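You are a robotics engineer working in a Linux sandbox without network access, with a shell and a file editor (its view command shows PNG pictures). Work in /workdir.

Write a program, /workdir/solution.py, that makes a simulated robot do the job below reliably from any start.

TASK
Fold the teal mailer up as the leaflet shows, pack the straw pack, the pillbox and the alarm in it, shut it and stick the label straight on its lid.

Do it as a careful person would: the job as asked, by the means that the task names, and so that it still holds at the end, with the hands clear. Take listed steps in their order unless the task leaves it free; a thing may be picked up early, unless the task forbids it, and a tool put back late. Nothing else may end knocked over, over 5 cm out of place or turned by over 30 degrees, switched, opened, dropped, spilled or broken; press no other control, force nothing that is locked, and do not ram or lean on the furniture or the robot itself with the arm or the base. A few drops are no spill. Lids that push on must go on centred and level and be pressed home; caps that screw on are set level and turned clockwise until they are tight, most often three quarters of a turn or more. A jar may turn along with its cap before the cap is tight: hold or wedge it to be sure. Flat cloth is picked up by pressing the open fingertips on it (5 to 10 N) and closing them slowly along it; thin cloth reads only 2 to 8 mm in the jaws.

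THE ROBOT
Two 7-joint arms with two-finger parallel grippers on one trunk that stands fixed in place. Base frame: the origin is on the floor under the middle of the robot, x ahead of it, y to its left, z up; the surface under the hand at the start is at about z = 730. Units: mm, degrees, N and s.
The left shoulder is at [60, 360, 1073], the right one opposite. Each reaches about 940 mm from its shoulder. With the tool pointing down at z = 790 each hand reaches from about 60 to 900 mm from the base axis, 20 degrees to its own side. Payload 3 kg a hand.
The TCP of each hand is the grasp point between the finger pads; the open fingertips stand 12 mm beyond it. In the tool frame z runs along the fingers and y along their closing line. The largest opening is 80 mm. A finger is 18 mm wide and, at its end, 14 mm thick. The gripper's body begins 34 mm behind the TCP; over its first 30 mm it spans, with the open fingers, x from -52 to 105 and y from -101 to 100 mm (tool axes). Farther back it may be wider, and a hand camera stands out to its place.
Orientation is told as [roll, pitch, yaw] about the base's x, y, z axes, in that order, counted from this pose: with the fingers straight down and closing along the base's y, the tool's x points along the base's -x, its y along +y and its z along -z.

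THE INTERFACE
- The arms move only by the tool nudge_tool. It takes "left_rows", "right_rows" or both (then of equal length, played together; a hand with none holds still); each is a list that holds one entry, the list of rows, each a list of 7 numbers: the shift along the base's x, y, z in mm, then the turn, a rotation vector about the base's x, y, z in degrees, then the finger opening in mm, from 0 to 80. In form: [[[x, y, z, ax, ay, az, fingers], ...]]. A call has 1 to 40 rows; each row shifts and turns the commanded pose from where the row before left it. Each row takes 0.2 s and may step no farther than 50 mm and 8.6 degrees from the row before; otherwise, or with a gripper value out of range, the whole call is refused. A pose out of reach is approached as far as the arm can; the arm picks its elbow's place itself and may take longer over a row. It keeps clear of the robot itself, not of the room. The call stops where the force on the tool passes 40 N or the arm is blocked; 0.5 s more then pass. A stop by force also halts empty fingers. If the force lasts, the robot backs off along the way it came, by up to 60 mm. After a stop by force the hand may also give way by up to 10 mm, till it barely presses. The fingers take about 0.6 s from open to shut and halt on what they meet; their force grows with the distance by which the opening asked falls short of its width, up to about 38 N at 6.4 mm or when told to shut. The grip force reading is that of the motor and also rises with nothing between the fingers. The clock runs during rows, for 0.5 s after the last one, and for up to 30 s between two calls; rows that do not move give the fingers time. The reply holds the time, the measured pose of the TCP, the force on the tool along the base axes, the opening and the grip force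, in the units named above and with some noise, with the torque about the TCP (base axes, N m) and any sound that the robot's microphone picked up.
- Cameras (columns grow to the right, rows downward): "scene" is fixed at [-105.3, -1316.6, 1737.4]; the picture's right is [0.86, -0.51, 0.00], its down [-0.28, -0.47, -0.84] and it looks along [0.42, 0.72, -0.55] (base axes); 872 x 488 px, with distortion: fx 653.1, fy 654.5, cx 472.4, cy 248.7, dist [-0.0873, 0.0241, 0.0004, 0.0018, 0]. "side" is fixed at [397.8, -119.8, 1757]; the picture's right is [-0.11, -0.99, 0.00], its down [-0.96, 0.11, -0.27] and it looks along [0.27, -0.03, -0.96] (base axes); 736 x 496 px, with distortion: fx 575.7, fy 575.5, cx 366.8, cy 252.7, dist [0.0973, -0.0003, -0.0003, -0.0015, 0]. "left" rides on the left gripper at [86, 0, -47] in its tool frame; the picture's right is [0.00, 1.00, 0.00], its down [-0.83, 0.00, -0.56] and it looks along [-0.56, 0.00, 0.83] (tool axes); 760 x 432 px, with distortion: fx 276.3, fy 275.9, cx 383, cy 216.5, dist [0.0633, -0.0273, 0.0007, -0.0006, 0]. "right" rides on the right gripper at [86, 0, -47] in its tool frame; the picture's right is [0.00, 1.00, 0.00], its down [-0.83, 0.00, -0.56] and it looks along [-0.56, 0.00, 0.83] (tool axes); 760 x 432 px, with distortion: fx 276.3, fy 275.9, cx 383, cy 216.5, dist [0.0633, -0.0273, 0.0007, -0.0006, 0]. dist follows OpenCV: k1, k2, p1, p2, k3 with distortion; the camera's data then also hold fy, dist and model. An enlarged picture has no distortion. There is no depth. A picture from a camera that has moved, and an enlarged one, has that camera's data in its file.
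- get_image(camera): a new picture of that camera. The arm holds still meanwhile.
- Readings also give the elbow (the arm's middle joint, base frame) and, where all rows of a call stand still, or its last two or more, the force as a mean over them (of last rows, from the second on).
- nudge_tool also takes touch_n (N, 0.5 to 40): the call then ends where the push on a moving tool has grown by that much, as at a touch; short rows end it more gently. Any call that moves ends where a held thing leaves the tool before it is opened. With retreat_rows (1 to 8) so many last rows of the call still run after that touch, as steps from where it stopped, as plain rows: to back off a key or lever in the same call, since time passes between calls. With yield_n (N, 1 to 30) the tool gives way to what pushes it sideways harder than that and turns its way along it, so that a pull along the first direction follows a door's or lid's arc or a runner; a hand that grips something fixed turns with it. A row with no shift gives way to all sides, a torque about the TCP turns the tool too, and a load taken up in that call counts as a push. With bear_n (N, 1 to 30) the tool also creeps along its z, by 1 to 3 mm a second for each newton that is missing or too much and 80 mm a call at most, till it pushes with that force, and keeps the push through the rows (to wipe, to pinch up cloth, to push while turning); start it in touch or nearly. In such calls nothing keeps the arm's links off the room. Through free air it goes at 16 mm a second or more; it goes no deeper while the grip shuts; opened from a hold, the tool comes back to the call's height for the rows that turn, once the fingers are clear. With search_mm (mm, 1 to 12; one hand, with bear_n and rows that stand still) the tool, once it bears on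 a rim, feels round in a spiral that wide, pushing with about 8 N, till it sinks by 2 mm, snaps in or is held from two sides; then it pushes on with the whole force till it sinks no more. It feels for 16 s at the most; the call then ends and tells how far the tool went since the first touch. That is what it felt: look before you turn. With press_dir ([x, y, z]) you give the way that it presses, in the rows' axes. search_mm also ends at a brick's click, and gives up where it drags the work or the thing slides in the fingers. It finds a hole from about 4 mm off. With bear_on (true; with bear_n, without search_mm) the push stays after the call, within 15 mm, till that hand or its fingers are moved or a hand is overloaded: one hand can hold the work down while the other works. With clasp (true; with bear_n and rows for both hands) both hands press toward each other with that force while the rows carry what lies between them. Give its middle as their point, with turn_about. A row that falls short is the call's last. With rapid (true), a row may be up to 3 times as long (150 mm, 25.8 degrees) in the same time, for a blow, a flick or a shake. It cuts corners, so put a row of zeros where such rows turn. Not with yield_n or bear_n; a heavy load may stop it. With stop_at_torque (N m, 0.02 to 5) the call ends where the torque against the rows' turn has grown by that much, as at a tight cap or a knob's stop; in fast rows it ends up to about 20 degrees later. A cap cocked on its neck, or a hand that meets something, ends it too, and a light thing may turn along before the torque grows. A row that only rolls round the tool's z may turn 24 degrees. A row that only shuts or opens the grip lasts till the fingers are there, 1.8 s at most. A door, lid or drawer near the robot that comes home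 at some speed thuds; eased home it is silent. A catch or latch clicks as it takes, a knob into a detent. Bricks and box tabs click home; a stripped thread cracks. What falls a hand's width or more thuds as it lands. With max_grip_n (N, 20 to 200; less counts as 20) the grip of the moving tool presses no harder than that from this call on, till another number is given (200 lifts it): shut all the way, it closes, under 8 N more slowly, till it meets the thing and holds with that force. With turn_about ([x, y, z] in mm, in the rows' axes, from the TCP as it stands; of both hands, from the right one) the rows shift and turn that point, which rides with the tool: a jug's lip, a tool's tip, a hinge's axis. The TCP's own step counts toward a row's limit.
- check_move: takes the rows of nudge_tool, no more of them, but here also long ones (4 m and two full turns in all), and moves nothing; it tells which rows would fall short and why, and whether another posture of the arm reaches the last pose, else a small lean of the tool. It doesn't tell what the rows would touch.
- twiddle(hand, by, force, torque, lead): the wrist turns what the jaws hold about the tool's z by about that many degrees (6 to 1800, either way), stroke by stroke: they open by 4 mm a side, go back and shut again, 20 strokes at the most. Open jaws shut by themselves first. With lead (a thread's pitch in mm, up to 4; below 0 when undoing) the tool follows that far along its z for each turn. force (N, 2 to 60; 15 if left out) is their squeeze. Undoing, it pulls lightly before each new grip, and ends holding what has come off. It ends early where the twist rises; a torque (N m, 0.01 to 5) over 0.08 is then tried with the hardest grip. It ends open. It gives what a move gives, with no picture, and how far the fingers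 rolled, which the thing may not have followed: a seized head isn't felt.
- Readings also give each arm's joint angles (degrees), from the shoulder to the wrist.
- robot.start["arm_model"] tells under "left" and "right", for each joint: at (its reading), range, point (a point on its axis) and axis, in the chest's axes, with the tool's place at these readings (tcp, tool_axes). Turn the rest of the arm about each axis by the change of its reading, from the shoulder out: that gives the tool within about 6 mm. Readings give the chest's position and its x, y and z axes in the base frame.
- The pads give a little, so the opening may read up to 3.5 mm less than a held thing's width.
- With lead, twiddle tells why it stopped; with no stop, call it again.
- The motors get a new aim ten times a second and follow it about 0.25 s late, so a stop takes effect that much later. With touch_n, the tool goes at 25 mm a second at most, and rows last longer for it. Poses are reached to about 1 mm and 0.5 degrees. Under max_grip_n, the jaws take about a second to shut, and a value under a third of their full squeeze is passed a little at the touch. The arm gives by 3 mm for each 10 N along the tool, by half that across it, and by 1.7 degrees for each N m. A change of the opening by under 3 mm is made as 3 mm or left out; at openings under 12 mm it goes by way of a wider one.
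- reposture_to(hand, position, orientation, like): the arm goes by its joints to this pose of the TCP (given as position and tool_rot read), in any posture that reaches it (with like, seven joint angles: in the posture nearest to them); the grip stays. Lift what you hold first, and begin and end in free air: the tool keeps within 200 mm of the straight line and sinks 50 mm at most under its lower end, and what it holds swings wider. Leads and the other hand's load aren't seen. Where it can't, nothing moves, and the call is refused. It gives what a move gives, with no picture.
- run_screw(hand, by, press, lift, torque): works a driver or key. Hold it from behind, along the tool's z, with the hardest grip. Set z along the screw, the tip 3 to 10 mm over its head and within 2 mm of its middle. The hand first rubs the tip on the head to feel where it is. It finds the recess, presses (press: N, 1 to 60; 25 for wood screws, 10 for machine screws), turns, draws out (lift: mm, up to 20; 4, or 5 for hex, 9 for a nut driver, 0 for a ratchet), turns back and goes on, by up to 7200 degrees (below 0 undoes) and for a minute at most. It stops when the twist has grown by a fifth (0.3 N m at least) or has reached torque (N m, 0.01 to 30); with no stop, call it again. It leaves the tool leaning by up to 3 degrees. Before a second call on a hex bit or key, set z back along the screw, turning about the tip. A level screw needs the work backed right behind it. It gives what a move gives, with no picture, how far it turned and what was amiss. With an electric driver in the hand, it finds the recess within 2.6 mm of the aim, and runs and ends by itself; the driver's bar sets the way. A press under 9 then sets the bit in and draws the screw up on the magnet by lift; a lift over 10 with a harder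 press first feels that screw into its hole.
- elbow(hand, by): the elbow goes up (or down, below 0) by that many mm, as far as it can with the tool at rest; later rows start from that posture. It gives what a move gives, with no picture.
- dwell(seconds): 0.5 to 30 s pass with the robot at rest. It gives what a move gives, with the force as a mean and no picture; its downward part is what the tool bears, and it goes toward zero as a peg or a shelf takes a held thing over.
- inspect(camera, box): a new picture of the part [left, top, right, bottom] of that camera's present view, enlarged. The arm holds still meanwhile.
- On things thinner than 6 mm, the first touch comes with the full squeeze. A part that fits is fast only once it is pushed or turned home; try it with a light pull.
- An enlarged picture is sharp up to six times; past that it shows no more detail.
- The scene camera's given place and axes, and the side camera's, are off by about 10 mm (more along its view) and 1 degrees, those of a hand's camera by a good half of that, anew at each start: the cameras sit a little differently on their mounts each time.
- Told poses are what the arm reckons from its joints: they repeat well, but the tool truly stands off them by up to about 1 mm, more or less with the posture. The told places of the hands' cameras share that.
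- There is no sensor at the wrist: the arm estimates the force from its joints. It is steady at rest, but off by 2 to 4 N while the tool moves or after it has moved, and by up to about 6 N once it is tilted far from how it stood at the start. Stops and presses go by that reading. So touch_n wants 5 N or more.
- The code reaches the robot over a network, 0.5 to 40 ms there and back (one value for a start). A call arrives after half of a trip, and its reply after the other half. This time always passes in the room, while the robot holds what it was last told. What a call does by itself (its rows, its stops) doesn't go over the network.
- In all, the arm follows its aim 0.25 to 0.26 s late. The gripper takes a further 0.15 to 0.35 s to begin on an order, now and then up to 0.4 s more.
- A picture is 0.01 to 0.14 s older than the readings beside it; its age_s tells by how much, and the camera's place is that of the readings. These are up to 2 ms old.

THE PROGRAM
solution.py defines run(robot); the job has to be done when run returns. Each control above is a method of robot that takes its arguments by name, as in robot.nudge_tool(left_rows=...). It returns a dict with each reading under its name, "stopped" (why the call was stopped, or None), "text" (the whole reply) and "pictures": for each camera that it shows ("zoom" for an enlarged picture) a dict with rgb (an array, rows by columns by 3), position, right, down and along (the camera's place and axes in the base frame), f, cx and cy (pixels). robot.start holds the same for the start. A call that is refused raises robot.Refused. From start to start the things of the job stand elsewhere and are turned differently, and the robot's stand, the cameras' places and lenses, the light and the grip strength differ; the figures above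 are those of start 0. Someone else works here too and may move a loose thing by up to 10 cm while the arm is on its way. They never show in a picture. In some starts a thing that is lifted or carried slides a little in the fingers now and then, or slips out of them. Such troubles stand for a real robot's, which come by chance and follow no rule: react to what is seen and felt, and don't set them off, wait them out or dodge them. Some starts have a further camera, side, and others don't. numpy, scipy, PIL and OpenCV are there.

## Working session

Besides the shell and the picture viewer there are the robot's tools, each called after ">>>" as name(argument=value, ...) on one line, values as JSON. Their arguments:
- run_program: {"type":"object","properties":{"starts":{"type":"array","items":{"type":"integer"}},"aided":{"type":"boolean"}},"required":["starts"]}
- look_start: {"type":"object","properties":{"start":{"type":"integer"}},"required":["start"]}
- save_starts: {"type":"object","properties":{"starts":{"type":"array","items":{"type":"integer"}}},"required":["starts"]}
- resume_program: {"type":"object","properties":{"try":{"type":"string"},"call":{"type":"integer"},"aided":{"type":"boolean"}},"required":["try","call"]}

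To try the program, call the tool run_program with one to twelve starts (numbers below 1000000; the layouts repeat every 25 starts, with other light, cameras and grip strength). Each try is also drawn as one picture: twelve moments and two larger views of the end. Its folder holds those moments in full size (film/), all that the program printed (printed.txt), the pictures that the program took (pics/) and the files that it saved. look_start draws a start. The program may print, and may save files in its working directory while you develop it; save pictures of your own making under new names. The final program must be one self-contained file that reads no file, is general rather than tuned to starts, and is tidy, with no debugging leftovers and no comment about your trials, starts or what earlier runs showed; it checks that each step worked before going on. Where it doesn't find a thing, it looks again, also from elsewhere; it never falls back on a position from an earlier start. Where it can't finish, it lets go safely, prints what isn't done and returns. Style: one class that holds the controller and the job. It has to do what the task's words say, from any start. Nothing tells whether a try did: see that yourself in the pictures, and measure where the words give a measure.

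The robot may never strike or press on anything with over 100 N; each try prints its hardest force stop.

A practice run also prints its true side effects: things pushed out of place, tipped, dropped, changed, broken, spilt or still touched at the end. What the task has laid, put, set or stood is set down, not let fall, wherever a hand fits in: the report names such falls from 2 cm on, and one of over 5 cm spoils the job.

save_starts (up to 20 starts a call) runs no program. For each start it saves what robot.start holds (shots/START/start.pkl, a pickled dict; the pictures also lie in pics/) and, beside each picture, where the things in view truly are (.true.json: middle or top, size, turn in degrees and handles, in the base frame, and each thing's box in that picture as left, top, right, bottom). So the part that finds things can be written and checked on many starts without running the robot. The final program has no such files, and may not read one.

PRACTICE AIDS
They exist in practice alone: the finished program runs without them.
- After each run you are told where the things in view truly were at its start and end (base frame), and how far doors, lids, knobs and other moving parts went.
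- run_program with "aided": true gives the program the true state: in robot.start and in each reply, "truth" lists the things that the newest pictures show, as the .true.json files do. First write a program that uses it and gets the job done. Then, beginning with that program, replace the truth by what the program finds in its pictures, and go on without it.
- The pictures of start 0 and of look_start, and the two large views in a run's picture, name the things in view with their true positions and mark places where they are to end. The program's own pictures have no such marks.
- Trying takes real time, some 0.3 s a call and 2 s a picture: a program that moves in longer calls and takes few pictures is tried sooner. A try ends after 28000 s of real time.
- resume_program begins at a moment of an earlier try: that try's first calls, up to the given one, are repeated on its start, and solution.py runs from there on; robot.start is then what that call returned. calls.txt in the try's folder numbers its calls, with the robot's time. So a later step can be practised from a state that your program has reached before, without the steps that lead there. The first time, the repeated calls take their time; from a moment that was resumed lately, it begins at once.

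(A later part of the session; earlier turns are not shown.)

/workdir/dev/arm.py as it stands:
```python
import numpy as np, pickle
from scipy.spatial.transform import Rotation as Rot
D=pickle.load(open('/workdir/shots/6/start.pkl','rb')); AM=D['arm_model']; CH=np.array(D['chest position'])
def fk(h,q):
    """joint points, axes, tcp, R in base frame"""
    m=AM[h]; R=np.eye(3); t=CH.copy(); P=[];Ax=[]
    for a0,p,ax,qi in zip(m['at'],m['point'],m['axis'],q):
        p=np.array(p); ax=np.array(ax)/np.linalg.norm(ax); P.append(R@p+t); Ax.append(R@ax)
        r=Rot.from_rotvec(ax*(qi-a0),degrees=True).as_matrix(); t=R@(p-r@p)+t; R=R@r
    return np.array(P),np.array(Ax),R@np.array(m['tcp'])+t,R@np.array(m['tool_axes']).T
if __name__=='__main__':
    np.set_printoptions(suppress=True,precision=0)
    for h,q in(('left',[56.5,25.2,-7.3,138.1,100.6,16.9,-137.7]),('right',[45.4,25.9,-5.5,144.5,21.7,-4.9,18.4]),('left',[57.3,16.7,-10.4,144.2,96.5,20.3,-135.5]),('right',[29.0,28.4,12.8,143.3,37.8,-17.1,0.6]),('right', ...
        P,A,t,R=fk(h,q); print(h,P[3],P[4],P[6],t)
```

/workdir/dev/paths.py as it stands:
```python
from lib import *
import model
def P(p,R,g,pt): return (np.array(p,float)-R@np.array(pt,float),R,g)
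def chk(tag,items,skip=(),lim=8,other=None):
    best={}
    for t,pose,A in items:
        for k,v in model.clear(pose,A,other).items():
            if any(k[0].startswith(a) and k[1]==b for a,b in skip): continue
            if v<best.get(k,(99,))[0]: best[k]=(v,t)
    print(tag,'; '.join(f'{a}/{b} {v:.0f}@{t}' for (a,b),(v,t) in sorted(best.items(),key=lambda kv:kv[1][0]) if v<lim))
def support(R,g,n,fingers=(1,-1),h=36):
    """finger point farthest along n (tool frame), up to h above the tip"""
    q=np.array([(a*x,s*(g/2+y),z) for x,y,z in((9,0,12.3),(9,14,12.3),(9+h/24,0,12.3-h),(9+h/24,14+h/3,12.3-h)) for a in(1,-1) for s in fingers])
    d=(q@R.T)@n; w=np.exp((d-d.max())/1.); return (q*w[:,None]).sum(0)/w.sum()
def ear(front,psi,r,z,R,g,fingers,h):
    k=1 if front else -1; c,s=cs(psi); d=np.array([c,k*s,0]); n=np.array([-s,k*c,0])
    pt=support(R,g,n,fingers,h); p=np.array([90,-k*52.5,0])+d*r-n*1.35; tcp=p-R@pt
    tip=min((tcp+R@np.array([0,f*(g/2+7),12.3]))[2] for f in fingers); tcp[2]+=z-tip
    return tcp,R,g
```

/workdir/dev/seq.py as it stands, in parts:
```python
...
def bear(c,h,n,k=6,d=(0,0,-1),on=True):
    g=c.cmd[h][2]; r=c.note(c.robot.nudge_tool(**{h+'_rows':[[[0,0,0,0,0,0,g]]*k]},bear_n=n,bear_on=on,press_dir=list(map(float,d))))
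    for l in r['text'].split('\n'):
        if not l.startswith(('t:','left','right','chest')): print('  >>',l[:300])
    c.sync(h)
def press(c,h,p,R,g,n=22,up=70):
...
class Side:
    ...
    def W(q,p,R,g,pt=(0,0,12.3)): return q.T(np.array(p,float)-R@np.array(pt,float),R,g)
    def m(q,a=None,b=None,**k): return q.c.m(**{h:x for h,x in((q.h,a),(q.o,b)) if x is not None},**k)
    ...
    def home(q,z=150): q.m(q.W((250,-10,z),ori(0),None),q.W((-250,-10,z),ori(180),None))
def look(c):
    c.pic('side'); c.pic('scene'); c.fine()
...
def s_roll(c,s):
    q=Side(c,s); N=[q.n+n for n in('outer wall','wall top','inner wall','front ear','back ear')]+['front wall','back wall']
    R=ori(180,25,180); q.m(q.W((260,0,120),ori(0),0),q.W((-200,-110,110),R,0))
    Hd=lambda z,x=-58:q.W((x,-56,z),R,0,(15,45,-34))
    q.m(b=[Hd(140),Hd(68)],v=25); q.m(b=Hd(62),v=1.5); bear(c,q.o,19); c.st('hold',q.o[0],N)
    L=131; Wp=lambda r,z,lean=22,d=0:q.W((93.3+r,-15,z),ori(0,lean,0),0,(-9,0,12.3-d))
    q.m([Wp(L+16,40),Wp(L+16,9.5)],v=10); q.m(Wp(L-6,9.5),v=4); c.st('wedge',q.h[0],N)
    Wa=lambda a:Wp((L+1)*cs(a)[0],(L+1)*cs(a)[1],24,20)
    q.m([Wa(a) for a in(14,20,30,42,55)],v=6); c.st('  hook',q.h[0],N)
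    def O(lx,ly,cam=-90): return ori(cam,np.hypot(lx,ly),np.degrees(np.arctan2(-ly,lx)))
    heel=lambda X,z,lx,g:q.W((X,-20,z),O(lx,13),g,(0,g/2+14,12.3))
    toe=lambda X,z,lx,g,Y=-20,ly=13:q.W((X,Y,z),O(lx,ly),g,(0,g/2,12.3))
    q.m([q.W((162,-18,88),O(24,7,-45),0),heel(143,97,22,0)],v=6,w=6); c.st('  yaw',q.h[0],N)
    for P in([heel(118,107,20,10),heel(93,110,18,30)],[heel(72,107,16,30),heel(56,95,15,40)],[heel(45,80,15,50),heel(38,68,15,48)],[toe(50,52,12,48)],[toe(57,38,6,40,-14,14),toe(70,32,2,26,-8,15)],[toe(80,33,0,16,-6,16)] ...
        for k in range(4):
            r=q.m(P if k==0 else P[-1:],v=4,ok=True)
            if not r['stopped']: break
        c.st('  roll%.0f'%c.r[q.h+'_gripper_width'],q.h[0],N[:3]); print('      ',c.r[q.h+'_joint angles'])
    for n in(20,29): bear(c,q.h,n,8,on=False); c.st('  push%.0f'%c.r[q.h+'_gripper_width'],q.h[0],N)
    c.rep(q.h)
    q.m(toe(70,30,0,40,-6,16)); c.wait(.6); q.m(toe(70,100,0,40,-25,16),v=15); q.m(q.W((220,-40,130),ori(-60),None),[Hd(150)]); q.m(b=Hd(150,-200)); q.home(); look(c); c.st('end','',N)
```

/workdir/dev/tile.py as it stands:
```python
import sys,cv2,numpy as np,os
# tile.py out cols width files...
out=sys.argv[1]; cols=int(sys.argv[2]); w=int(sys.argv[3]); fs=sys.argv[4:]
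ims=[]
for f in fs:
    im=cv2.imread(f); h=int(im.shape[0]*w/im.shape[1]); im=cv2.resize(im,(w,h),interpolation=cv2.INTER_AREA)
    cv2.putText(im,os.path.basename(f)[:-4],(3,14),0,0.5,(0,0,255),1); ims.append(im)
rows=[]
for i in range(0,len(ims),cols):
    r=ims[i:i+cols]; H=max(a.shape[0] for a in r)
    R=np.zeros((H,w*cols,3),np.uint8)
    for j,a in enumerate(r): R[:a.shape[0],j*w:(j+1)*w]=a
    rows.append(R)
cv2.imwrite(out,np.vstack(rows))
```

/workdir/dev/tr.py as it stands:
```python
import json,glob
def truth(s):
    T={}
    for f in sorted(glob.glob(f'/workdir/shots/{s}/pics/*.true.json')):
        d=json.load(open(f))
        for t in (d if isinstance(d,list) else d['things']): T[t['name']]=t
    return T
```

```bash
cd /workdir; cat dev/lay.py; ls pics; python dev/lay.py
```

```text
import sys,json,numpy as np,cv2; sys.path.insert(0,'/workdir/dev')
from tr import truth; import model
ims=[]; k=.27
for s in range(25):
    T=truth(s); c=json.load(open(f'/workdir/shots/{s}/pics/000_side.json')); im=cv2.imread(f'/workdir/shots/{s}/pics/000_side.png')
    u,v=np.meshgrid(np.arange(330),np.arange(230)); P=np.stack([1050-v/k,600-u/k,730+0*u],-1)-c['position']
    q=np.stack([P@c['right'],P@c['down']],-1)/(P@c['along'])[...,None]; r2=(q**2).sum(-1,keepdims=True); d=c.get('dist',[0,0]); q=q*(1+d[0]*r2+d[1]*r2*r2)
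    o=cv2.remap(im,(c['cx']+c['f']*q[...,0]).astype('f4'),(c['cy']+c['f']*q[...,1]).astype('f4'),1)
    px=lambda p:np.c_[(600-p[:,1])*k,(1050-p[:,0])*k].astype(np.int32)
    def poly(t,pts,col):
        a=np.radians(t['yaw']); R=np.array([[np.cos(a),-np.sin(a)],[np.sin(a),np.cos(a)]]); p=np.array(pts)@R.T+t['centre'][:2]; cv2.polylines(o,[px(p)],True,col,1); return p
    for n,v_ in model.PAN.items(): poly(T['teal mailer'],v_[3],(0,255,0))
    rect=lambda a,b,x=0:[(x-a/2,-b/2),(x+a/2,-b/2),(x+a/2,b/2),(x-a/2,b/2)]
    for n in('alarm','pillbox','straw pack','label'): poly(T[n],rect(*T[n]['size'][:2]),(0,0,255))
    poly(T['label'],[(-60,-16),(60,-16),(60,102),(-60,102)],(255,0,0))
    cv2.line(o,(162,0),(162,230),(255,255,255),1); cv2.line(o,(0,int(550*k)),(330,int(550*k)),(255,255,255),1)
    cv2.putText(o,str(s),(3,18),0,.6,(0,255,255),2); ims.append(o)
cv2.imwrite('/workdir/dev/m.png',np.vstack([np.hstack(ims[i:i+5]) for i in range(0,25,5)]))
```

View /workdir/dev/m.png

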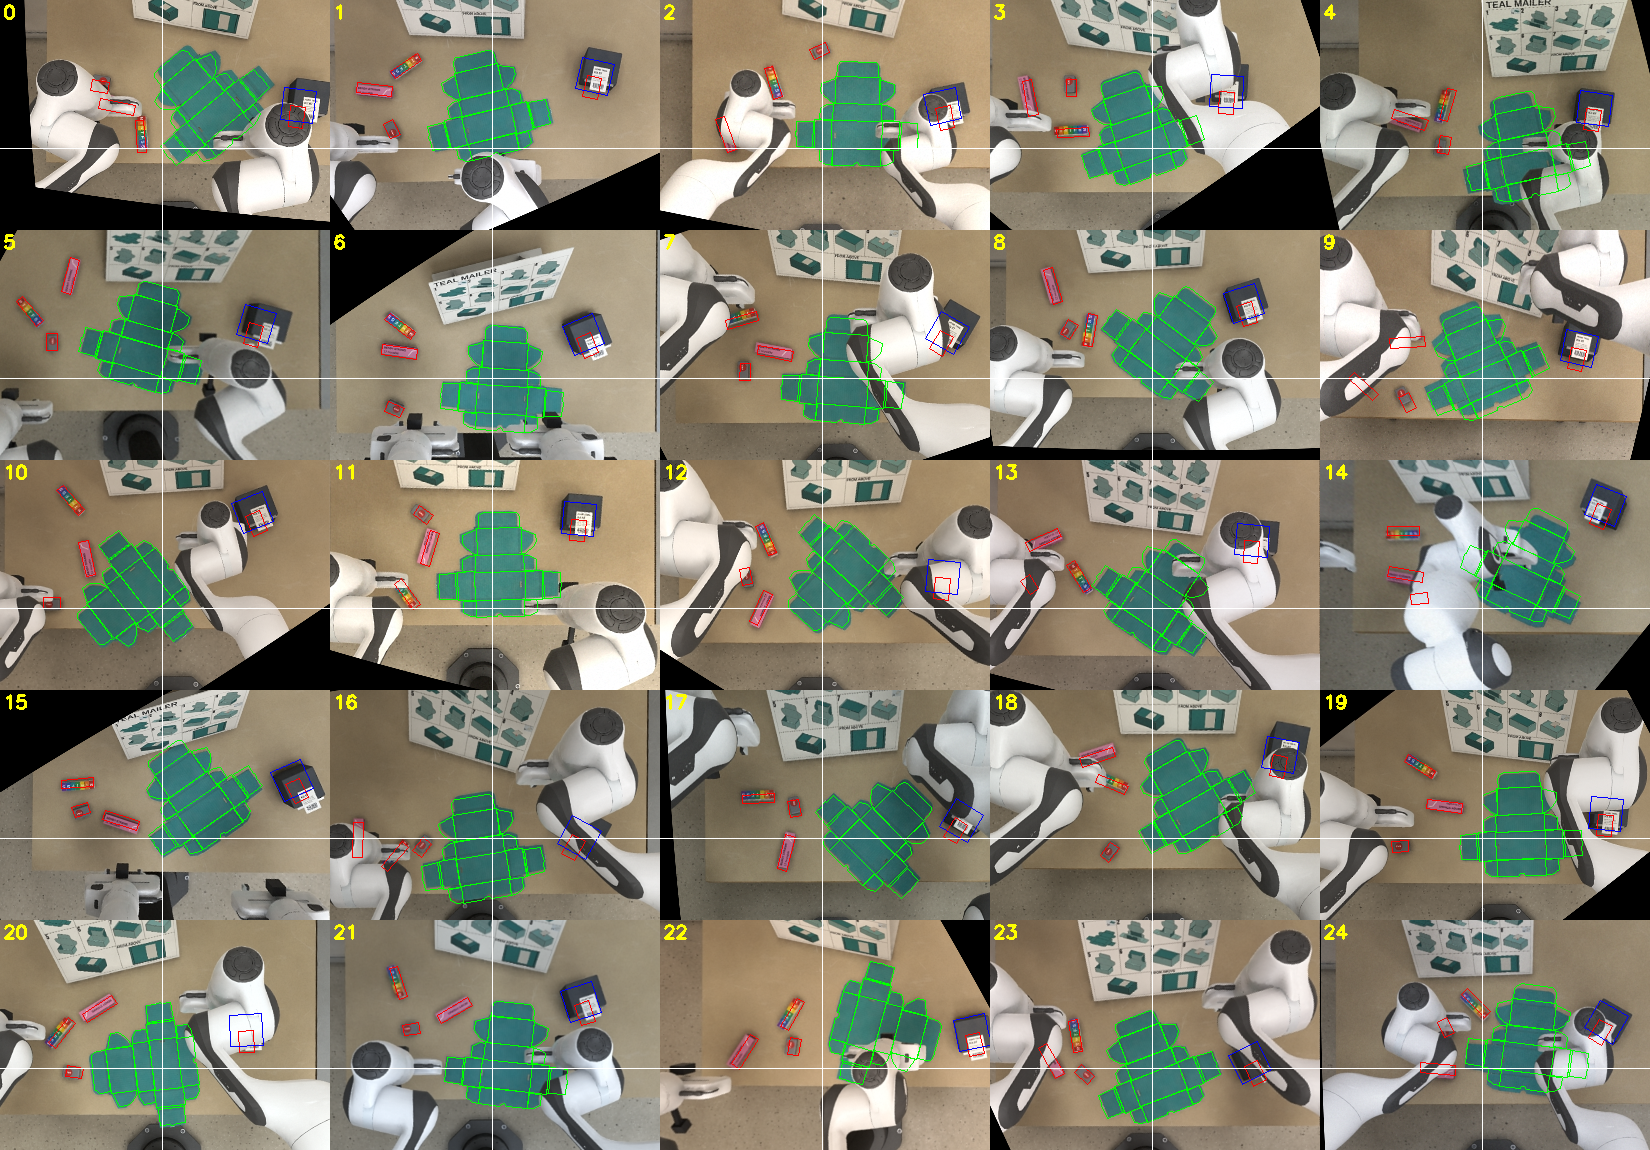

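```bash
cd /workdir; cat >> dev/arm.py <<'E'
    np.set_printoptions(suppress=True,precision=2)
    for h,q in(('left',[56.6,25.2,-7.3,138.2,100.6,16.9,-137.7]),('right',[42.0,25.7,-2.5,144.7,21.5,-5.5,18.0]),('left',[57.3,16.7,-10.4,144.2,96.5,20.3,-135.5]),('right',[29.0,28.4,12.8,143.3,37.8,-17.1,0.6]),('right',[66.3,31.9,-21.3,141.3,40.9,-6.1,7.9])):
        P,A,t,R=fk(h,q); print(h,'wrist',P[4].round(),'j5',A[4],'j6',A[5],'j7',A[6],'off',(P[6]-P[4]).round())
E
python dev/arm.py; python dev/tile.py dev/m.png 2 800 shots/21/pics/000_side.png shots/2/pics/000_side.png shots/21/pics/000_scene.png shots/2/pics/000_scene.png
```

```text
left [ 184.  192. 1324.] [321.  58. 981.] [384.  75. 859.] [387.  34. 767.]
right [ 214. -215. 1321.] [ 336. -131.  957.] [441. -93. 876.] [465. -83. 780.]
left [ 164.  226. 1352.] [ 316.   87. 1018.] [380.  94. 895.] [381.  48. 806.]
right [ 245. -237. 1313.] [ 327. -116.  948.] [446. -99. 880.] [481. -81. 787.]
right [ 181. -159. 1301.] [ 326. -103.  940.] [445. -91. 869.] [479. -91. 775.]
left wrist [320.  58. 981.] j5 [-0.23  0.19  0.96] j6 [-0.73  0.61 -0.29] j7 [-0.03  0.4   0.91] off [  63.   17. -122.]
right wrist [ 336. -134.  957.] j5 [ 0.14  0.09 -0.99] j6 [-0.32  0.95  0.04] j7 [ 0.23  0.12 -0.97] off [106.  39. -81.]
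left wrist [ 316.   87. 1018.] j5 [-0.26  0.21  0.94] j6 [-0.71  0.62 -0.33] j7 [-0.02  0.46  0.89] off [  64.    7. -123.]
right wrist [ 327. -116.  948.] j5 [ 0.05  0.18 -0.98] j6 [-0.04  0.98  0.18] j7 [ 0.34  0.18 -0.92] off [119.  17. -68.]
right wrist [ 326. -103.  940.] j5 [ 0.24 -0.02 -0.97] j6 [-0.13  0.99 -0.05] j7 [ 0.34 -0.   -0.94] off [119.  12. -71.]
```

View /workdir/dev/m.png

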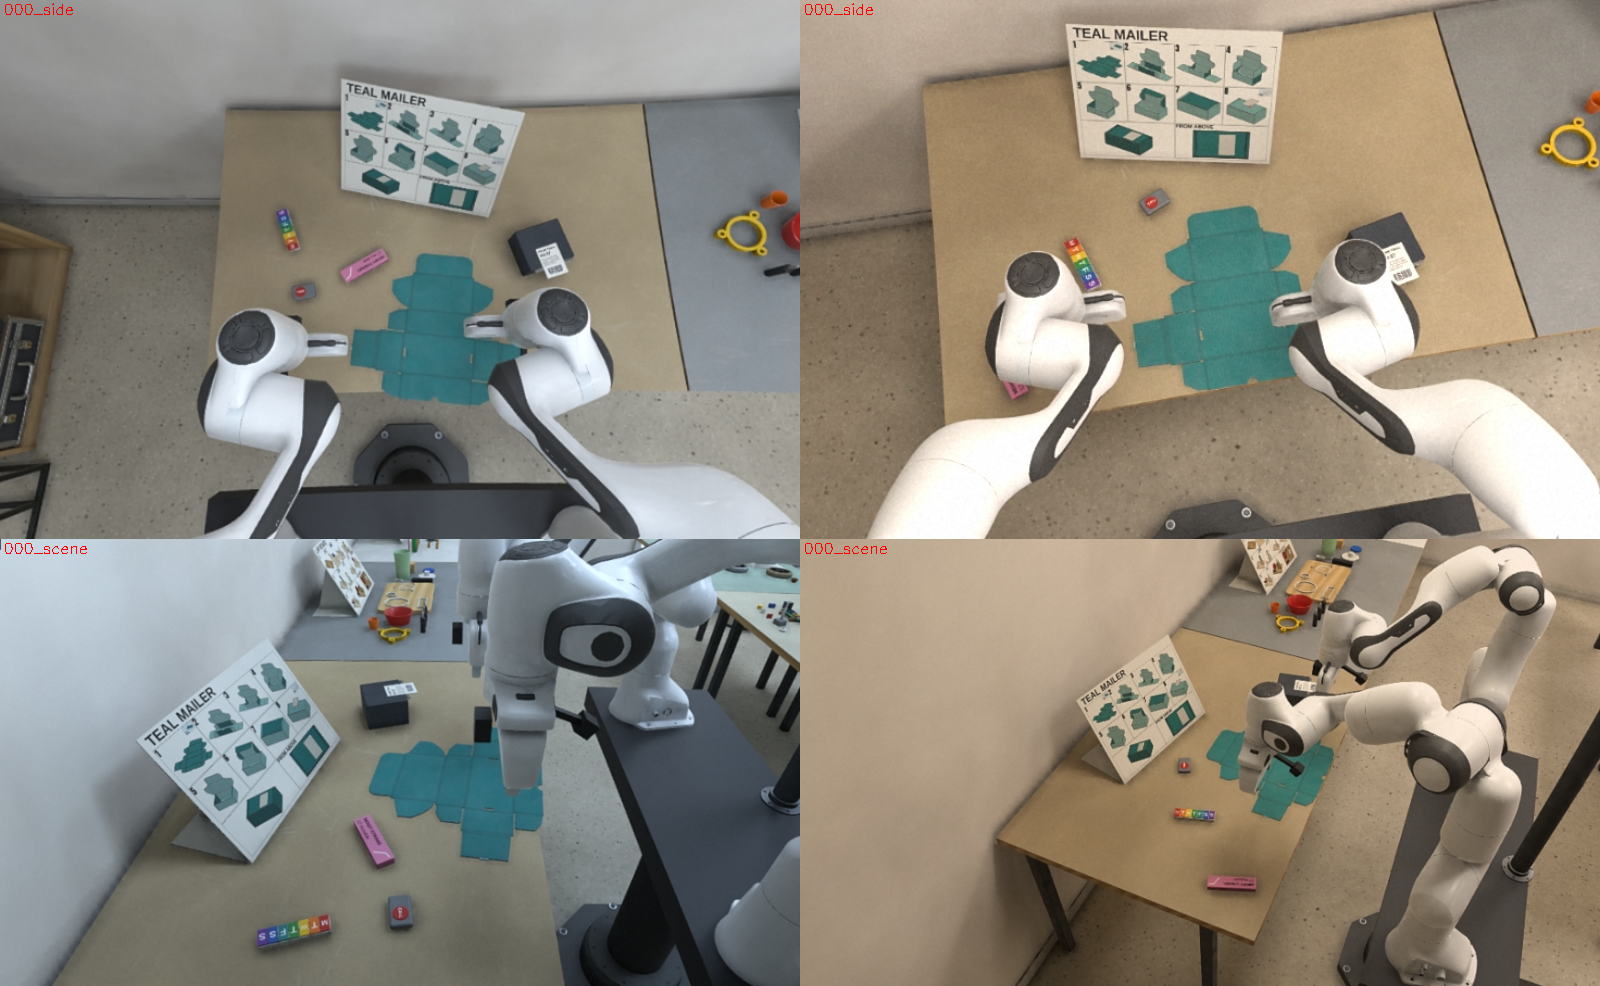

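```bash
cd /workdir; python - <<'E'
s=open('dev/arm.py').read()
s=s[:s.index("if __name__")]+'''def caps(h,q):
    P,A,t,R=fk(h,q); k=1 if h=='right' else -1; W=P[4]; d=k*A[4]; b=k*A[5]; z=R[:,2]; F=t-207*z
    return {'upper':(P[1],P[2],62),'elbow':(P[3]-50*A[3],P[3]+50*A[3],62),'fore':(W-330*d,W-230*d,58),'bar':(W-190*d+55*b,W+92*b,36),'bulge':(W+50*b,W+88*b,50),
            'j6':(W-10*b,W+40*b,50),'link6':(W,F,46),'j7':(F-40*z,F+90*z,47),'body':(t-72*z-70*R[:,1],t-72*z+70*R[:,1],31),'cam':(t-85*z+40*R[:,0],t-65*z+95*R[:,0],20)}
def seg(a,b,c,d):
    u=np.linspace(0,1,12)[:,None]; p=a+u*(b-a); e=d-c; s=np.clip((p-c)@e/(e@e),0,1); return np.linalg.norm(p-c-s[:,None]*e,axis=1).min()
def gap(ql,qr,n=2):
    L,Rr=caps('left',ql),caps('right',qr)
    return sorted((round(seg(*a[:2],*b[:2])-a[2]-b[2]),i,j) for i,a in L.items() for j,b in Rr.items() if not(i in('body','cam') and j in('body','cam')))[:n]
def ik(h,p,R,q,j1=None):
    q=np.array(q,float)
    for it in range(200):
        P,A,t,r=fk(h,q); e=np.r_[(p-t)/300,Rot.from_matrix(R@r.T).as_rotvec()]; J=np.vstack([np.cross(A,t-P).T/300,A.T])
        if j1 is not None: e=np.r_[e,np.radians(j1-q[0])]; J=np.vstack([J,np.eye(7)[0]])
        if np.abs(e).max()<1e-4: return q
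        dq=np.degrees(np.linalg.solve(J.T@J+1e-4*np.eye(7),J.T@e)); q+=dq*min(1,10/np.abs(dq).max())
if __name__=='__main__':
    l1=[56.6,25.2,-7.3,138.2,100.6,16.9,-137.7]; l2=[57.3,16.7,-10.4,144.2,96.5,20.3,-135.5]
    for r in([-17.3,17.1,45.8,154.9,12.6,-6.9,12.1],[14.8,23.7,21.1,148.1,16.1,-9.9,16.3],[26.0,24.3,11.9,146.6,18.9,-8.6,16.6],[42.0,25.7,-2.5,144.7,21.5,-5.5,18.0],[58.3,27.7,-17.7,143.6,22.3,-3.4,21.0]): print(gap(l1,r,3))
    for r in([16.3,27.4,22.9,145.7,30.2,-19.0,3.5],[29.0,28.4,12.8,143.3,37.8,-17.1,0.6],[50.9,29.4,-7.2,141.9,37.9,-11.2,6.4],[66.3,31.9,-21.3,141.3,40.9,-6.1,7.9]): print(gap(l2,r,3))
'''
open('dev/arm.py','w').write(s)
E
python dev/arm.py
```

```text
[(47, 'bulge', 'body'), (48, 'bulge', 'bulge'), (59, 'bar', 'body')]
[(10, 'bulge', 'bulge'), (15, 'j6', 'bulge'), (22, 'bulge', 'bar')]
[(3, 'bulge', 'bulge'), (5, 'j6', 'bulge'), (15, 'bulge', 'bar')]
[(-2, 'bulge', 'bulge'), (-1, 'j6', 'bulge'), (9, 'bulge', 'bar')]
[(-1, 'bulge', 'bulge'), (-1, 'j6', 'bulge'), (8, 'bulge', 'bar')]
[(20, 'bulge', 'bulge'), (25, 'j6', 'bulge'), (28, 'bulge', 'bar')]
[(14, 'bulge', 'bulge'), (15, 'bulge', 'bar'), (16, 'j6', 'bulge')]
[(15, 'bulge', 'bar'), (18, 'j6', 'bar'), (22, 'bulge', 'bulge')]
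[(14, 'bulge', 'bar'), (15, 'j6', 'bar'), (27, 'j6', 'bulge')]
```

```bash
cd /workdir; cat > dev/t_arm.py <<'E'
from arm import *
from lib import ori,rv
from paths import P,chk
import model
np.set_printoptions(suppress=True,precision=0,linewidth=200)
M=rv([0,0,-90])
def O(lx,ly,cam=-90): return ori(cam,np.hypot(lx,ly),np.degrees(np.arctan2(-ly,lx)))
def Wd(pose,x,y): return np.array([x,y,730])+M@pose[0],M@pose[1]
def fam(h,pose,x,y,q0,J):
    p,R=Wd(pose,x,y); out={}
    q0=ik(h,p,R,q0)
    for sgn in(1,-1):
        q=q0
        for j in sorted([j for j in J if sgn*(j-q0[0])>=0],key=lambda j:sgn*j):
            q=ik(h,p,R,q,j)
            if q is None: break
            out[j]=q
    return dict(sorted(out.items()))
rol=[P((50,-20,52),O(12,13),48,(0,24,12.3)),P((86.5,-6,28),O(0,16),7,(0,3.5,12.3))]
J=[0,15,30,45,60]
for x,y in((480,0),(550,0),(550,-120)):
    RQ=[fam('right',r,x,y,[26,24,12,146,19,-8,16],J) for r in rol]
    print(x,y); 
    for j,q in RQ[1].items(): print('   ',q)
    for cam,lx,ly,X in((180,-25,0,-58),(180,-10,0,-70),(180,-10,-15,-70),(180,-25,-15,-62),(180,-35,-10,-55),(160,-25,-15,-62)):
        pose=P((X,-56,63),O(lx,ly,cam),0,(15,45,-34)); LQ=fam('left',pose,x,y,[57,25,-7,138,100,17,-137],J)
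        print('  ',cam,lx,ly,{j:[min(gap(ql,R_[k],1)[0][0] for R_ in RQ if k in R_) for k in(15,45)]+[round(ql[5])] for j,ql in LQ.items()})
E
cd dev; python t_arm.py
```

```text
480 0
    [  0.  31.  26. 135. -85.  19. 103.]
    [ 15.  28.  11. 135. -78.  12. 101.]
    [ 30.  27.  -3. 136. -70.   6.  96.]
    [ 45.  28. -17. 139. -53.   0.  84.]
    [ 60.  29. -21. 144.   7.  -3.  35.]
   180 -25 0 {0: [-62, 1, -8], 15: [-61, -1, 2], 30: [-60, -1, 9], 45: [-60, 0, 15], 60: [-59, 0, 20]}
   180 -10 0 {0: [27, 43, 7], 15: [27, 43, 2], 30: [27, 43, 2], 45: [-5, 43, 6], 60: [-24, 25, 11]}
   180 -10 -15 {0: [18, 35, 20], 15: [-3, 35, 22], 30: [-21, 35, 24], 45: [-35, 22, 28], 60: [-47, 10, 32]}
   180 -25 -15 {0: [-18, 39, 16], 15: [-31, 26, 22], 30: [-38, 19, 27], 45: [-42, 16, 31], 60: [-44, 14, 36]}
   180 -35 -10 {0: [-27, 36, 15], 15: [-29, 36, 22], 30: [-29, 36, 28], 45: [-29, 36, 33], 60: [-29, 36, 38]}
   160 -25 -15 {0: [-12, 46, 16], 15: [-24, 35, 22], 30: [-29, 30, 27], 45: [-32, 27, 32], 60: [-35, 26, 37]}
550 0
    [  0.  36.  24. 126. -74.  20.  89.]
    [ 15.  33.   9. 127. -63.  12.  83.]
    [ 30.  32.  -5. 129. -46.   6.  71.]
    [ 45.  33. -15. 133. -13.   2.  45.]
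    [ 60.  36. -23. 131.  35.   4.   8.]
   180 -25 0 {0: [41, -36, -1], 15: [17, -78, 6], 30: [9, -83, 13], 45: [7, -83, 19], 60: [6, -83, 26]}
   180 -10 0 {0: [33, 1, 11], 15: [33, 1, 7], 30: [33, -4, 9], 45: [31, -33, 12], 60: [20, -52, 18]}
   180 -10 -15 {0: [23, -17, 28], 15: [23, -40, 29], 30: [23, -58, 31], 45: [20, -72, 35], 60: [7, -83, 39]}
   180 -25 -15 {0: [37, -40, 23], 15: [35, -52, 28], 30: [26, -55, 33], 45: [20, -56, 38], 60: [17, -54, 44]}
   180 -35 -10 {0: [44, -37, 19], 15: [39, -35, 26], 30: [38, -33, 32], 45: [37, -32, 38], 60: [37, -31, 45]}
   160 -25 -15 {0: [52, -33, 22], 15: [45, -44, 27], 30: [37, -47, 33], 45: [32, -48, 38], 60: [28, -47, 44]}
550 -120
    [ -0.  30.   9. 133. -78.   6.  84.]
    [ 15.  29.  -6. 135. -66.  -0.  76.]
    [ 30.  29. -14. 142. -19.  -6.  37.]
    [ 45.  32. -16. 136.  65.  -0. -32.]
    [ 60.  36. -30. 133.  80.   7. -42.]
   180 -25 0 {0: [31, -16, 8], 15: [31, -16, 1], 30: [1, -16, 6], 45: [-23, -32, 13], 60: [-33, -41, 20]}
   180 -10 0 {0: [-6, -44, 26], 15: [-6, -44, 18], 30: [-6, -44, 14], 45: [-6, -44, 15], 60: [-6, -44, 19]}
   180 -10 -15 {0: [-4, -36, 35], 15: [-4, -36, 32], 30: [-4, -36, 33], 45: [-15, -36, 36], 60: [-30, -46, 41]}
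   180 -25 -15 {0: [34, -10, 20], 15: [1, -25, 22], 30: [-22, -49, 28], 45: [-36, -63, 34], 60: [-45, -72, 41]}
   180 -35 -10 {0: [25, 0, 7], 15: [-23, -47, 15], 30: [-37, -57, 23], 45: [-43, -59, 30], 60: [-45, -60, 38]}
   160 -25 -15 {0: [46, 5, 18], 15: [6, -19, 22], 30: [-17, -42, 27], 45: [-31, -54, 34], 60: [-39, -62, 40]}
```

```bash
cd /workdir
python - <<'E'
s=open('dev/lib.py').read()
s=s.replace("        for l in r['text'].split('\\n'):\n            if not l.startswith(('t:','left','right','chest','stop'))","        import arm; g=arm.gap(r['left_joint angles'],r['right_joint angles'],1)[0]\n        if g[0]<40: print('   gap',*g)\n        for l in r['text'].split('\\n'):\n            if not l.startswith(('t:','left','right','chest','stop'))")
open('dev/lib.py','w').write(s)
s=open('dev/seq.py').read()
a=s.index("    for P in([heel(118,107,20,10)"); 
s=s[:a]+'''    for P in([heel(118,107,22,40),heel(93,110,22,80)],[heel(72,107,22,80),heel(56,95,22,80)],[heel(45,80,22,80),heel(40,73,21,80)],None,[toe(50,52,14,56)],[toe(57,38,6,42,-14,14),toe(70,32,2,26,-8,15)],[toe(80,33,0,16,-6,16)],[toe(86.5,32,0,7,-6,16)]*3):
        if P is None: q.m(b=[Hd(150),Hd(150,-260)],v=25); c.st('  let go',q.h[0],N); continue
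        for k in range(3):
            r=q.m(P if k==0 else P[-1:],v=4,ok=True)
            if not r['stopped']: break
        c.st('  roll%.0f'%c.r[q.h+'_gripper_width'],q.h[0],N[:3])
    for n in(20,29): bear(c,q.h,n,8,on=False); c.st('  push%.0f'%c.r[q.h+'_gripper_width'],q.h[0],N)
    q.m((None,None,36)); c.wait(.4); q.m(toe(72,100,0,36,-25,16),v=15); q.m(q.W((220,-40,130),ori(-60),None)); q.home(); look(c); c.st('end','',N)
'''
s=s.replace("Hd=lambda z,x=-58","Hd=lambda z,x=-62")
open('dev/seq.py','w').write(s)
E
```

```text
(no output)
```

>>> resume_program(try="037_start6", call=170, aided=true)

```text
start 6: the program crashed; ended at 422 s after 22 calls; force stops 0; side effects: kit box right inner is still touched; picture: runs/042_start6/film.png
truly, at the start (base frame, mm): teal mailer middle [420.0, -37.0, 731.0], turned -94.0 degrees; straw pack middle [598.0, 343.0, 738.0], turned -98.0 degrees; teal mailer inside top [424.0, -38.0, 733.0], turned -94.0 degrees; pillbox middle [693.0, 340.0, 738.0], turned 52.0 degrees; alarm middle [385.0, 362.0, 737.0], turned -114.0 degrees; label middle [622.0, -354.0, 805.0], turned -68.0 degrees; teal mailer left inner wall middle [432.0, 156.0, 731.0], turned to -0.0 degrees (shut 90.0, open 0.0); teal mailer back wall middle [503.0, -43.0, 731.0], turned to -0.0 degrees (shut 90.0, open 0.0); teal mailer right back ear middle [494.0, -155.0, 731.0], turned to 0.0 degrees (shut 90.0, open 0.0); teal mailer left wall top middle [430.0, 122.0, 731.0], turned to -0.0 degrees (shut 90.0, open 0.0); teal mailer right outer wall middle [412.0, -162.0, 731.0], turned to -0.0 degrees (shut 90.0, open 0.0); teal mailer lid middle [584.0, -48.0, 731.0], turned to -0.0 degrees (shut 90.0, open 0.0); teal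 mailer right lid wing middle [577.0, -153.0, 731.0], turned to 0.0 degrees (shut 90.0, open 0.0); teal mailer left outer wall middle [428.0, 87.0, 731.0], turned to -0.0 degrees (shut 90.0, open 0.0); teal mailer right wall top middle [410.0, -197.0, 731.0], turned to -0.0 degrees (shut 90.0, open 0.0); teal mailer front wall middle [337.0, -32.0, 731.0], turned to 0.0 degrees (shut 90.0, open 0.0)
truly, at the end (base frame, mm): teal mailer middle [496.0, -7.0, 731.0], turned -88.0 degrees; straw pack middle [598.0, 343.0, 738.0], turned -98.0 degrees; pillbox middle [693.0, 340.0, 738.0], turned 52.0 degrees; alarm middle [385.0, 362.0, 737.0], turned -114.0 degrees; label middle [622.0, -354.0, 805.0], turned -68.0 degrees; teal mailer right front ear middle [467.0, -98.0, 764.0], turned to 89.0 degrees (shut 90.0, open 0.0); teal mailer right inner wall middle [498.0, -80.0, 772.0], turned to 82.8 degrees (shut 90.0, open 0.0); teal mailer right outer wall middle [499.0, -102.0, 763.0], turned to 87.4 degrees (shut 90.0, open 0.0); teal mailer right wall top middle [499.0, -100.0, 796.0], turned to 66.6 degrees (shut 90.0, open 0.0); teal mailer right back ear middle [530.0, -96.0, 763.0], turned to 89.1 degrees (shut 90.0, open 0.0); teal mailer front wall middle [442.0, -8.0, 763.0], turned to 84.6 degrees (shut 90.0, open 0.0); teal mailer right lid wing middle [552.0, -111.0, 844.0], turned to -0.9 degrees (shut 90.0, open 0.0); teal mailer back wall middle [550.0, -5.0, 763.0], turned to 85.3 degrees (shut 90.0, open 0.0); teal mailer lid middle [549.0, -5.0, 844.0], turned to 9.5 degrees (shut 90.0, open 0.0); teal mailer left inner wall middle [491.0, 186.0, 740.0], turned to 15.7 degrees (shut 90.0, open 0.0); teal mailer left front ear middle [462.0, 82.0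, 764.0], turned to 89.8 degrees (shut 90.0, open 0.0)
truly, parts that move: teal mailer left inner wall turns from 90 (shut) to 0 (open) degrees: -0 at the start, -0 to 16.3 on the way, 15.7 at the end; teal mailer back wall turns from 90 (shut) to 0 (open) degrees: -0 at the start, -0 to 88.4 on the way, 85.3 at the end; teal mailer right back ear turns from 90 (shut) to 0 (open) degrees: 0 at the start, 0 to 91.9 on the way, 89.1 at the end; teal mailer left wall top turns from 90 (shut) to 0 (open) degrees: -0 at the start, -0 to 0.9 on the way, 0.8 at the end; teal mailer right outer wall turns from 90 (shut) to 0 (open) degrees: -0 at the start, -0 to 90.5 on the way, 87.4 at the end; teal mailer lid turns from 90 (shut) to 0 (open) degrees: -0 at the start, -0 to 9.5 on the way, 9.5 at the end; teal mailer right lid wing turns from 90 (shut) to 0 (open) degrees: 0 at the start, -1 to 0 on the way, -0.9 at the end; teal mailer left outer wall turns from 90 (shut) to 0 (open) degrees: -0 at the start, -0 to 0.1 on the way, 0.1 at the end
] -90.0 0 
  hook 398.0 r[170.1 -15.   86.8] e[ 1.  -0.1  0.6] F[ 1.   0.9 -1.1] [35.4, 19.7, 18.7, 91.3, 89.2, 84.8, 88.4] [-1.7  0.   2. ] -89.0 0 
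  yaw 401.9 r[156.9 -19.2  92.5] e[0.9 0.2 0.7] F[ 2.  -0.2  1.7] [48.4, 16.8, 15.8, 91.3, 89.2, 84.6, 88.4] [-1.7  1.   2. ] -89.0 0 
  roll80 403.2 r[143.6 -17.3  90.6] e[0.5 0.4 0.7] F[ 1.9 -1.5  2.3] [77.3, 16.6, 15.6] [-1.7  1.   2. ] -89.0 0 
  roll80 405.9 r[107.4 -17.7  76.4] e[ 1.3 -0.   1.5] F[ 1.7 -0.9  1.5] [90.4, 31.3, 22.0] [-1.7  1.   2. ] -89.0 0 
   gap 26 bulge bulge
  roll80 407.9 r[ 90.6 -18.1  54.7] e[ 0.1 -0.3  0.9] F[ 1.5 -0.8  1.6] [90.4, 70.1, 21.0] [-1.7  1.   1. ] -89.0 0 
  let go 410.8 r[ 91.4 -17.8  55.1] e[ 0.9 -0.   1.3] F[0.  0.1 0.9] [89.2, 72.3, 19.0, 91.2, 89.4, 84.1, 86.9] [-2.7  1.   1. ] -89.0 0 
  roll56 412.3 r[ 76.9 -19.4  47.5] e[-0.2 -0.1  2.2] F[ 1.5 -1.4  1.1] [90.3, 83.0, 28.0] [-1.7  1.   1. ] -89.0 0 
  roll24 414.0 r[83.6 -8.  33.2] e[ 0.5 -0.1  1.7] F[-0.5 -0.3  2.9] [88.9, 96.3, 59.8] [-1.7  9.   1. ] -88.0 0 
  roll19 414.9 r[87.6 -5.8 35.7] e[-0.3  0.3  2.7] F[-0.2 -2.4  2.9] [89.5, 91.2, 71.9] [ 1.3 12.   3. ] -88.0 1 
  roll17 416.0 r[90.3 -5.2 35.3] e[0.5 0.8 3.3] F[ 0.4 -1.8  3. ] [90.2, 83.4, 82.0] [ 3.3 12.   3. ] -88.0 1 
  push16 418.1 r[90.4 -5.1 33.5] e[0. 0. 0.] F[ 5.1 -3.4 22. ] [90.4, 81.1, 85.2, 90.2, 90.1, 84.9, 85.7] [ 3.3 12.   1. ] -88.0 0 
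  push16 420.2 r[90.5 -5.  33.5] e[0. 0. 0.] F[ 5.9 -4.9 28.5] [90.5, 79.4, 87.6, 91.6, 91.9, 84.9, 85.7] [ 3.3 12.   1. ] -88.0 0 
Traceback (most recent call last):
  File "solution.py", line 6, in run
    look(c); s_roll(c,1); s_roll(c,-1); print(c.A())
             ~~~~~~^^^^^
  File "/workdir/dev/seq.py", line 144, in s_roll
    q.m((None,None,36)); c.wait(.4); q.m(toe(72,100,0,36,-25,16),v=15); q.m(q.W((220,-40,130),ori(-60),None)); q.home(); look(c); c.st('end','',N)
                         ~~~~~~^^^^
  File "/workdir/dev/lib.py", line 95, in wait
    def wait(s,t): s.note(s.robot.dwell(seconds=t))
                          ~~~~~~~~~~~~~^^^^^^^^^^^
Refused: 0.4 is not a number from 0.5 to 30
```

```bash
cd /workdir; python - <<'E'
s=open('dev/seq.py').read()
a=s.index("    for P in([heel(118,107,22,40)"); 
s=s[:a]+'''    for P in([heel(118,107,22,40),heel(93,110,22,80)],[heel(72,107,22,80),heel(56,95,22,80)],[heel(45,80,22,80),heel(40,73,21,80)],None,[toe(50,52,14,56,-20,9),toe(54,38,6,48,-20,3),toe(60,25,0,44,-20,0)],0,[toe(70,24.5,0,28,-20,0)],[toe(86,24.5,0,0,-20,0)]*3):
        if P is None: q.m(b=[Hd(150),Hd(150,-260)],v=25); c.st('  let go',q.h[0],N); continue
        if P==0: dz=c.pos(q.h)[2]-c.cmd[q.h][0][2]; c.O[2]-=dz; continue
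        for k in range(3):
            r=q.m(P if k==0 else P[-1:],v=4,ok=True)
            if not r['stopped']: break
        c.st('  roll%.0f'%c.r[q.h+'_gripper_width'],q.h[0],N[:3])
    c.O[2]=730; q.m((None,None,8))
    for n in(20,29): bear(c,q.h,n,8,on=False); c.st('  push%.0f'%c.r[q.h+'_gripper_width'],q.h[0],N)
    q.m([(None,None,36)]*3); q.m(toe(72,100,0,36,-25,10),v=15); q.m(q.W((220,-40,130),ori(-60),None)); q.home(); look(c); c.st('end','',N)
'''
open('dev/seq.py','w').write(s)
E
```

```text
(no output)
```

>>> resume_program(try="037_start6", call=170, aided=true)

```text
start 6: the program ran to its end; ended at 433 s after 29 calls; force stops 1, the hardest at 40 N; side effects: kit box front is still touched; picture: runs/043_start6/film.png
truly, at the start (base frame, mm): teal mailer middle [420.0, -37.0, 731.0], turned -94.0 degrees; straw pack middle [598.0, 343.0, 738.0], turned -98.0 degrees; teal mailer inside top [424.0, -38.0, 733.0], turned -94.0 degrees; pillbox middle [693.0, 340.0, 738.0], turned 52.0 degrees; alarm middle [385.0, 362.0, 737.0], turned -114.0 degrees; label middle [622.0, -354.0, 805.0], turned -68.0 degrees; teal mailer left inner wall middle [432.0, 156.0, 731.0], turned to -0.0 degrees (shut 90.0, open 0.0); teal mailer back wall middle [503.0, -43.0, 731.0], turned to -0.0 degrees (shut 90.0, open 0.0); teal mailer right back ear middle [494.0, -155.0, 731.0], turned to 0.0 degrees (shut 90.0, open 0.0); teal mailer left wall top middle [430.0, 122.0, 731.0], turned to -0.0 degrees (shut 90.0, open 0.0); teal mailer right outer wall middle [412.0, -162.0, 731.0], turned to -0.0 degrees (shut 90.0, open 0.0); teal mailer lid middle [584.0, -48.0, 731.0], turned to -0.0 degrees (shut 90.0, open 0.0); teal mailer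 right lid wing middle [577.0, -153.0, 731.0], turned to 0.0 degrees (shut 90.0, open 0.0); teal mailer left outer wall middle [428.0, 87.0, 731.0], turned to -0.0 degrees (shut 90.0, open 0.0); teal mailer right wall top middle [410.0, -197.0, 731.0], turned to -0.0 degrees (shut 90.0, open 0.0); teal mailer front wall middle [337.0, -32.0, 731.0], turned to 0.0 degrees (shut 90.0, open 0.0)
truly, at the end (base frame, mm): teal mailer middle [487.0, 4.0, 731.0], turned -90.0 degrees; straw pack middle [598.0, 343.0, 738.0], turned -98.0 degrees; teal mailer inside top [491.0, 4.0, 733.0], turned -90.0 degrees; pillbox middle [693.0, 340.0, 738.0], turned 52.0 degrees; alarm middle [385.0, 362.0, 737.0], turned -114.0 degrees; label middle [622.0, -354.0, 805.0], turned -68.0 degrees; teal mailer front wall middle [436.0, 4.0, 763.0], turned to 89.9 degrees (shut 90.0, open 0.0); teal mailer right front ear middle [458.0, -86.0, 762.0], turned to 89.4 degrees (shut 90.0, open 0.0); teal mailer right inner wall middle [487.0, -82.0, 765.0], turned to 96.1 degrees (shut 90.0, open 0.0); teal mailer right outer wall middle [487.0, -89.0, 763.0], turned to 89.6 degrees (shut 90.0, open 0.0); teal mailer right wall top middle [487.0, -86.0, 795.0], turned to 83.2 degrees (shut 90.0, open 0.0); teal mailer left inner wall middle [487.0, 197.0, 741.0], turned to 15.7 degrees (shut 90.0, open 0.0); teal mailer right back ear middle [517.0, -86.0, 762.0], turned to 89.4 degrees (shut 90.0, open 0.0); teal mailer left front ear middle [458.0, 94.0, 762.0], turned to 89.7 degrees (shut 90.0, open 0.0); teal mailer back wall middle [540.0, 4.0, 763.0], turned to 88.4 degrees (shut 90.0, open 0.0); teal mailer left wall top middle [487.0, 164.0, 732.0], turned to 0.5 degrees (shut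 90.0, open 0.0)
truly, parts that move: teal mailer left inner wall turns from 90 (shut) to 0 (open) degrees: -0 at the start, -0 to 16.3 on the way, 15.7 at the end; teal mailer back wall turns from 90 (shut) to 0 (open) degrees: -0 at the start, -0 to 88.4 on the way, 88.4 at the end; teal mailer right back ear turns from 90 (shut) to 0 (open) degrees: 0 at the start, 0 to 90.6 on the way, 89.4 at the end; teal mailer left wall top turns from 90 (shut) to 0 (open) degrees: -0 at the start, -0 to 0.9 on the way, 0.5 at the end; teal mailer right outer wall turns from 90 (shut) to 0 (open) degrees: -0 at the start, -0 to 90.4 on the way, 89.6 at the end; teal mailer lid turns from 90 (shut) to 0 (open) degrees: -0 at the start, -0 to 9.5 on the way, 9.5 at the end; teal mailer right lid wing turns from 90 (shut) to 0 (open) degrees: 0 at the start, -1 to 0 on the way, -1 at the end; teal mailer left outer wall turns from 90 (shut) to 0 (open) degrees: -0 at the start, -0 to 0.3 on the way, 0.3 at the end
hold 388.8 l[-29.2 -99.3  26.2] e[0. 0. 0.] F[-2.2 -2.9 18. ] [-0.0, 7.8, 8.4, 91.3, 89.2, 85.2, 88.4] [ 0.3 -0.   2. ] -90.0 0 
wedge 393.7 r[229.4 -14.4   6.5] e[2.7 0.6 0.4] F[4.5 0.2 1.5] [-0.0, 7.6, 8.5, 91.3, 89.2, 85.2, 88.4] [ 0.3 -0.   2. ] -90.0 0 
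  hook 398.1 r[170.  -14.8  86.7] e[0.8 0.2 0.6] F[ 0.4  0.5 -1.3] [36.0, 19.5, 18.4, 91.3, 89.2, 85.2, 88.4] [-1.7  0.   2. ] -89.0 0 
  yaw 401.9 r[156.7 -19.5  92.5] e[ 0.7 -0.1  0.7] F[ 1.9 -0.1  2.1] [48.8, 16.7, 15.7, 91.3, 89.2, 84.8, 88.4] [-1.7  1.   2. ] -89.0 0 
  roll80 403.2 r[143.6 -18.1  90.8] e[ 0.5 -0.4  0.9] F[ 2.3 -0.5  2.7] [77.1, 17.2, 16.2] [-1.7  1.   2. ] -89.0 0 
  roll80 405.9 r[107.1 -17.8  76.2] e[ 1.  -0.1  1.3] F[ 2.3 -0.9  2.1] [90.4, 31.9, 21.9] [-1.7  1.   2. ] -89.0 0 
   gap 27 bulge bulge
  roll80 407.8 r[ 91.1 -17.9  55.2] e[ 0.7 -0.1  1.4] F[-0.6 -0.2  1. ] [90.3, 69.9, 20.4] [-1.7  1.   1. ] -89.0 0 
  let go 410.7 r[ 91.2 -17.7  55.1] e[0.8 0.1 1.3] F[-0.8  0.8  1.3] [89.9, 71.9, 18.6, 91.2, 89.5, 84.3, 86.7] [-1.7  1.   1. ] -89.0 0 
  roll45 413.4 r[ 82.6 -20.2  26.2] e[ 0.5 -0.2  1.2] F[0.1 0.9 3.5] [90.0, 97.3, 40.3] [8.3 1.  1. ] -88.0 0 
  roll28 414.6 r[ 84.8 -19.8  26.4] e[0.8 0.2 0.7] F[-0.1  0.1  1.4] [89.9, 97.0, 56.8] [3.3 3.  2.2] -89.0 0 
  roll9 416.6 r[ 86.6 -19.9  27.8] e[0.5 0.1 2.1] F[1.  0.4 4. ] [90.1, 66.8, 113.1] [-3.7  3.   3.2] -90.0 0 
  push9 419.8 r[ 86.2 -19.5  26.3] e[0. 0. 0.] F[ 4.7 -6.2 19.8] [90.3, 67.7, 112.3, 89.8, 89.8, 84.8, 85.5] [-4.7  4.   1. ] -90.0 0 
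  >> heard: click
  push9 421.9 r[ 85.8 -19.3  24.5] e[0. 0. 0.] F[ 4.9 -8.4 29.8] [90.3, 83.4, 97.0, 89.8, 89.8, 87.9, 88.0] [-4.7  4.   1. ] -90.0 0 
end 429.2 [89.6, 83.3, 96.0, 89.4, 89.4, 88.2, 88.3] [0.  0.2 1. ] -90.0 0 
STOP stopped in row 10 (right hand): the force on the tool passed its limit at 40 N (the readin [31.5, 6.8, -18.1, 148.6, 7.4, 26.6, -82.6] [52.5, 25.0, -3.4, 137.9, 98.4, 16.6, -136.2]
```

```bash
cd /workdir/dev; python - <<'E'
from arm import *
from lib import *
for h,q,O in(('right',[52.5,25.0,-3.4,137.9,98.4,16.6,-136.2],(487,4,730)),('left',[56.6,25.2,-7.3,138.2,100.6,16.9,-137.7],(480,-1,730))):
    P,A,t,R=fk(h,q); M=rv([0,0,-90]); print((t+R@[0,0,12.3]-O)@M,(t+R@[15,0,-34]-O)@M)
E
ls ../runs/043_start6/film ../runs/043_start6/pics; tail -5 ../runs/043_start6/calls.txt
```

```text
[  28.8 -101.2   26.9] [  61.6 -101.7   62.8]
[-30.7 -93.7  25.7] [-63.1 -94.9  62. ]
../runs/043_start6/film:
00_380s.png
01_382s.png
02_382s.png
03_403s.png
04_403s.png
05_426s.png
06_426s.png
07_429s.png
08_429s.png
09_433s.png
10_433s.png
11_433s.png

../runs/043_start6/pics:
222_side.json
222_side.png
223_scene.json
223_scene.png
248_side.json
248_side.png
249_scene.json
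249_scene.png
252_scene.json
252_scene.png
195 429.2 s get_image
196 429.2 s get_image
197 430.7 s nudge_tool
198 433.5 s nudge_tool
199 433.5 s get_image
```

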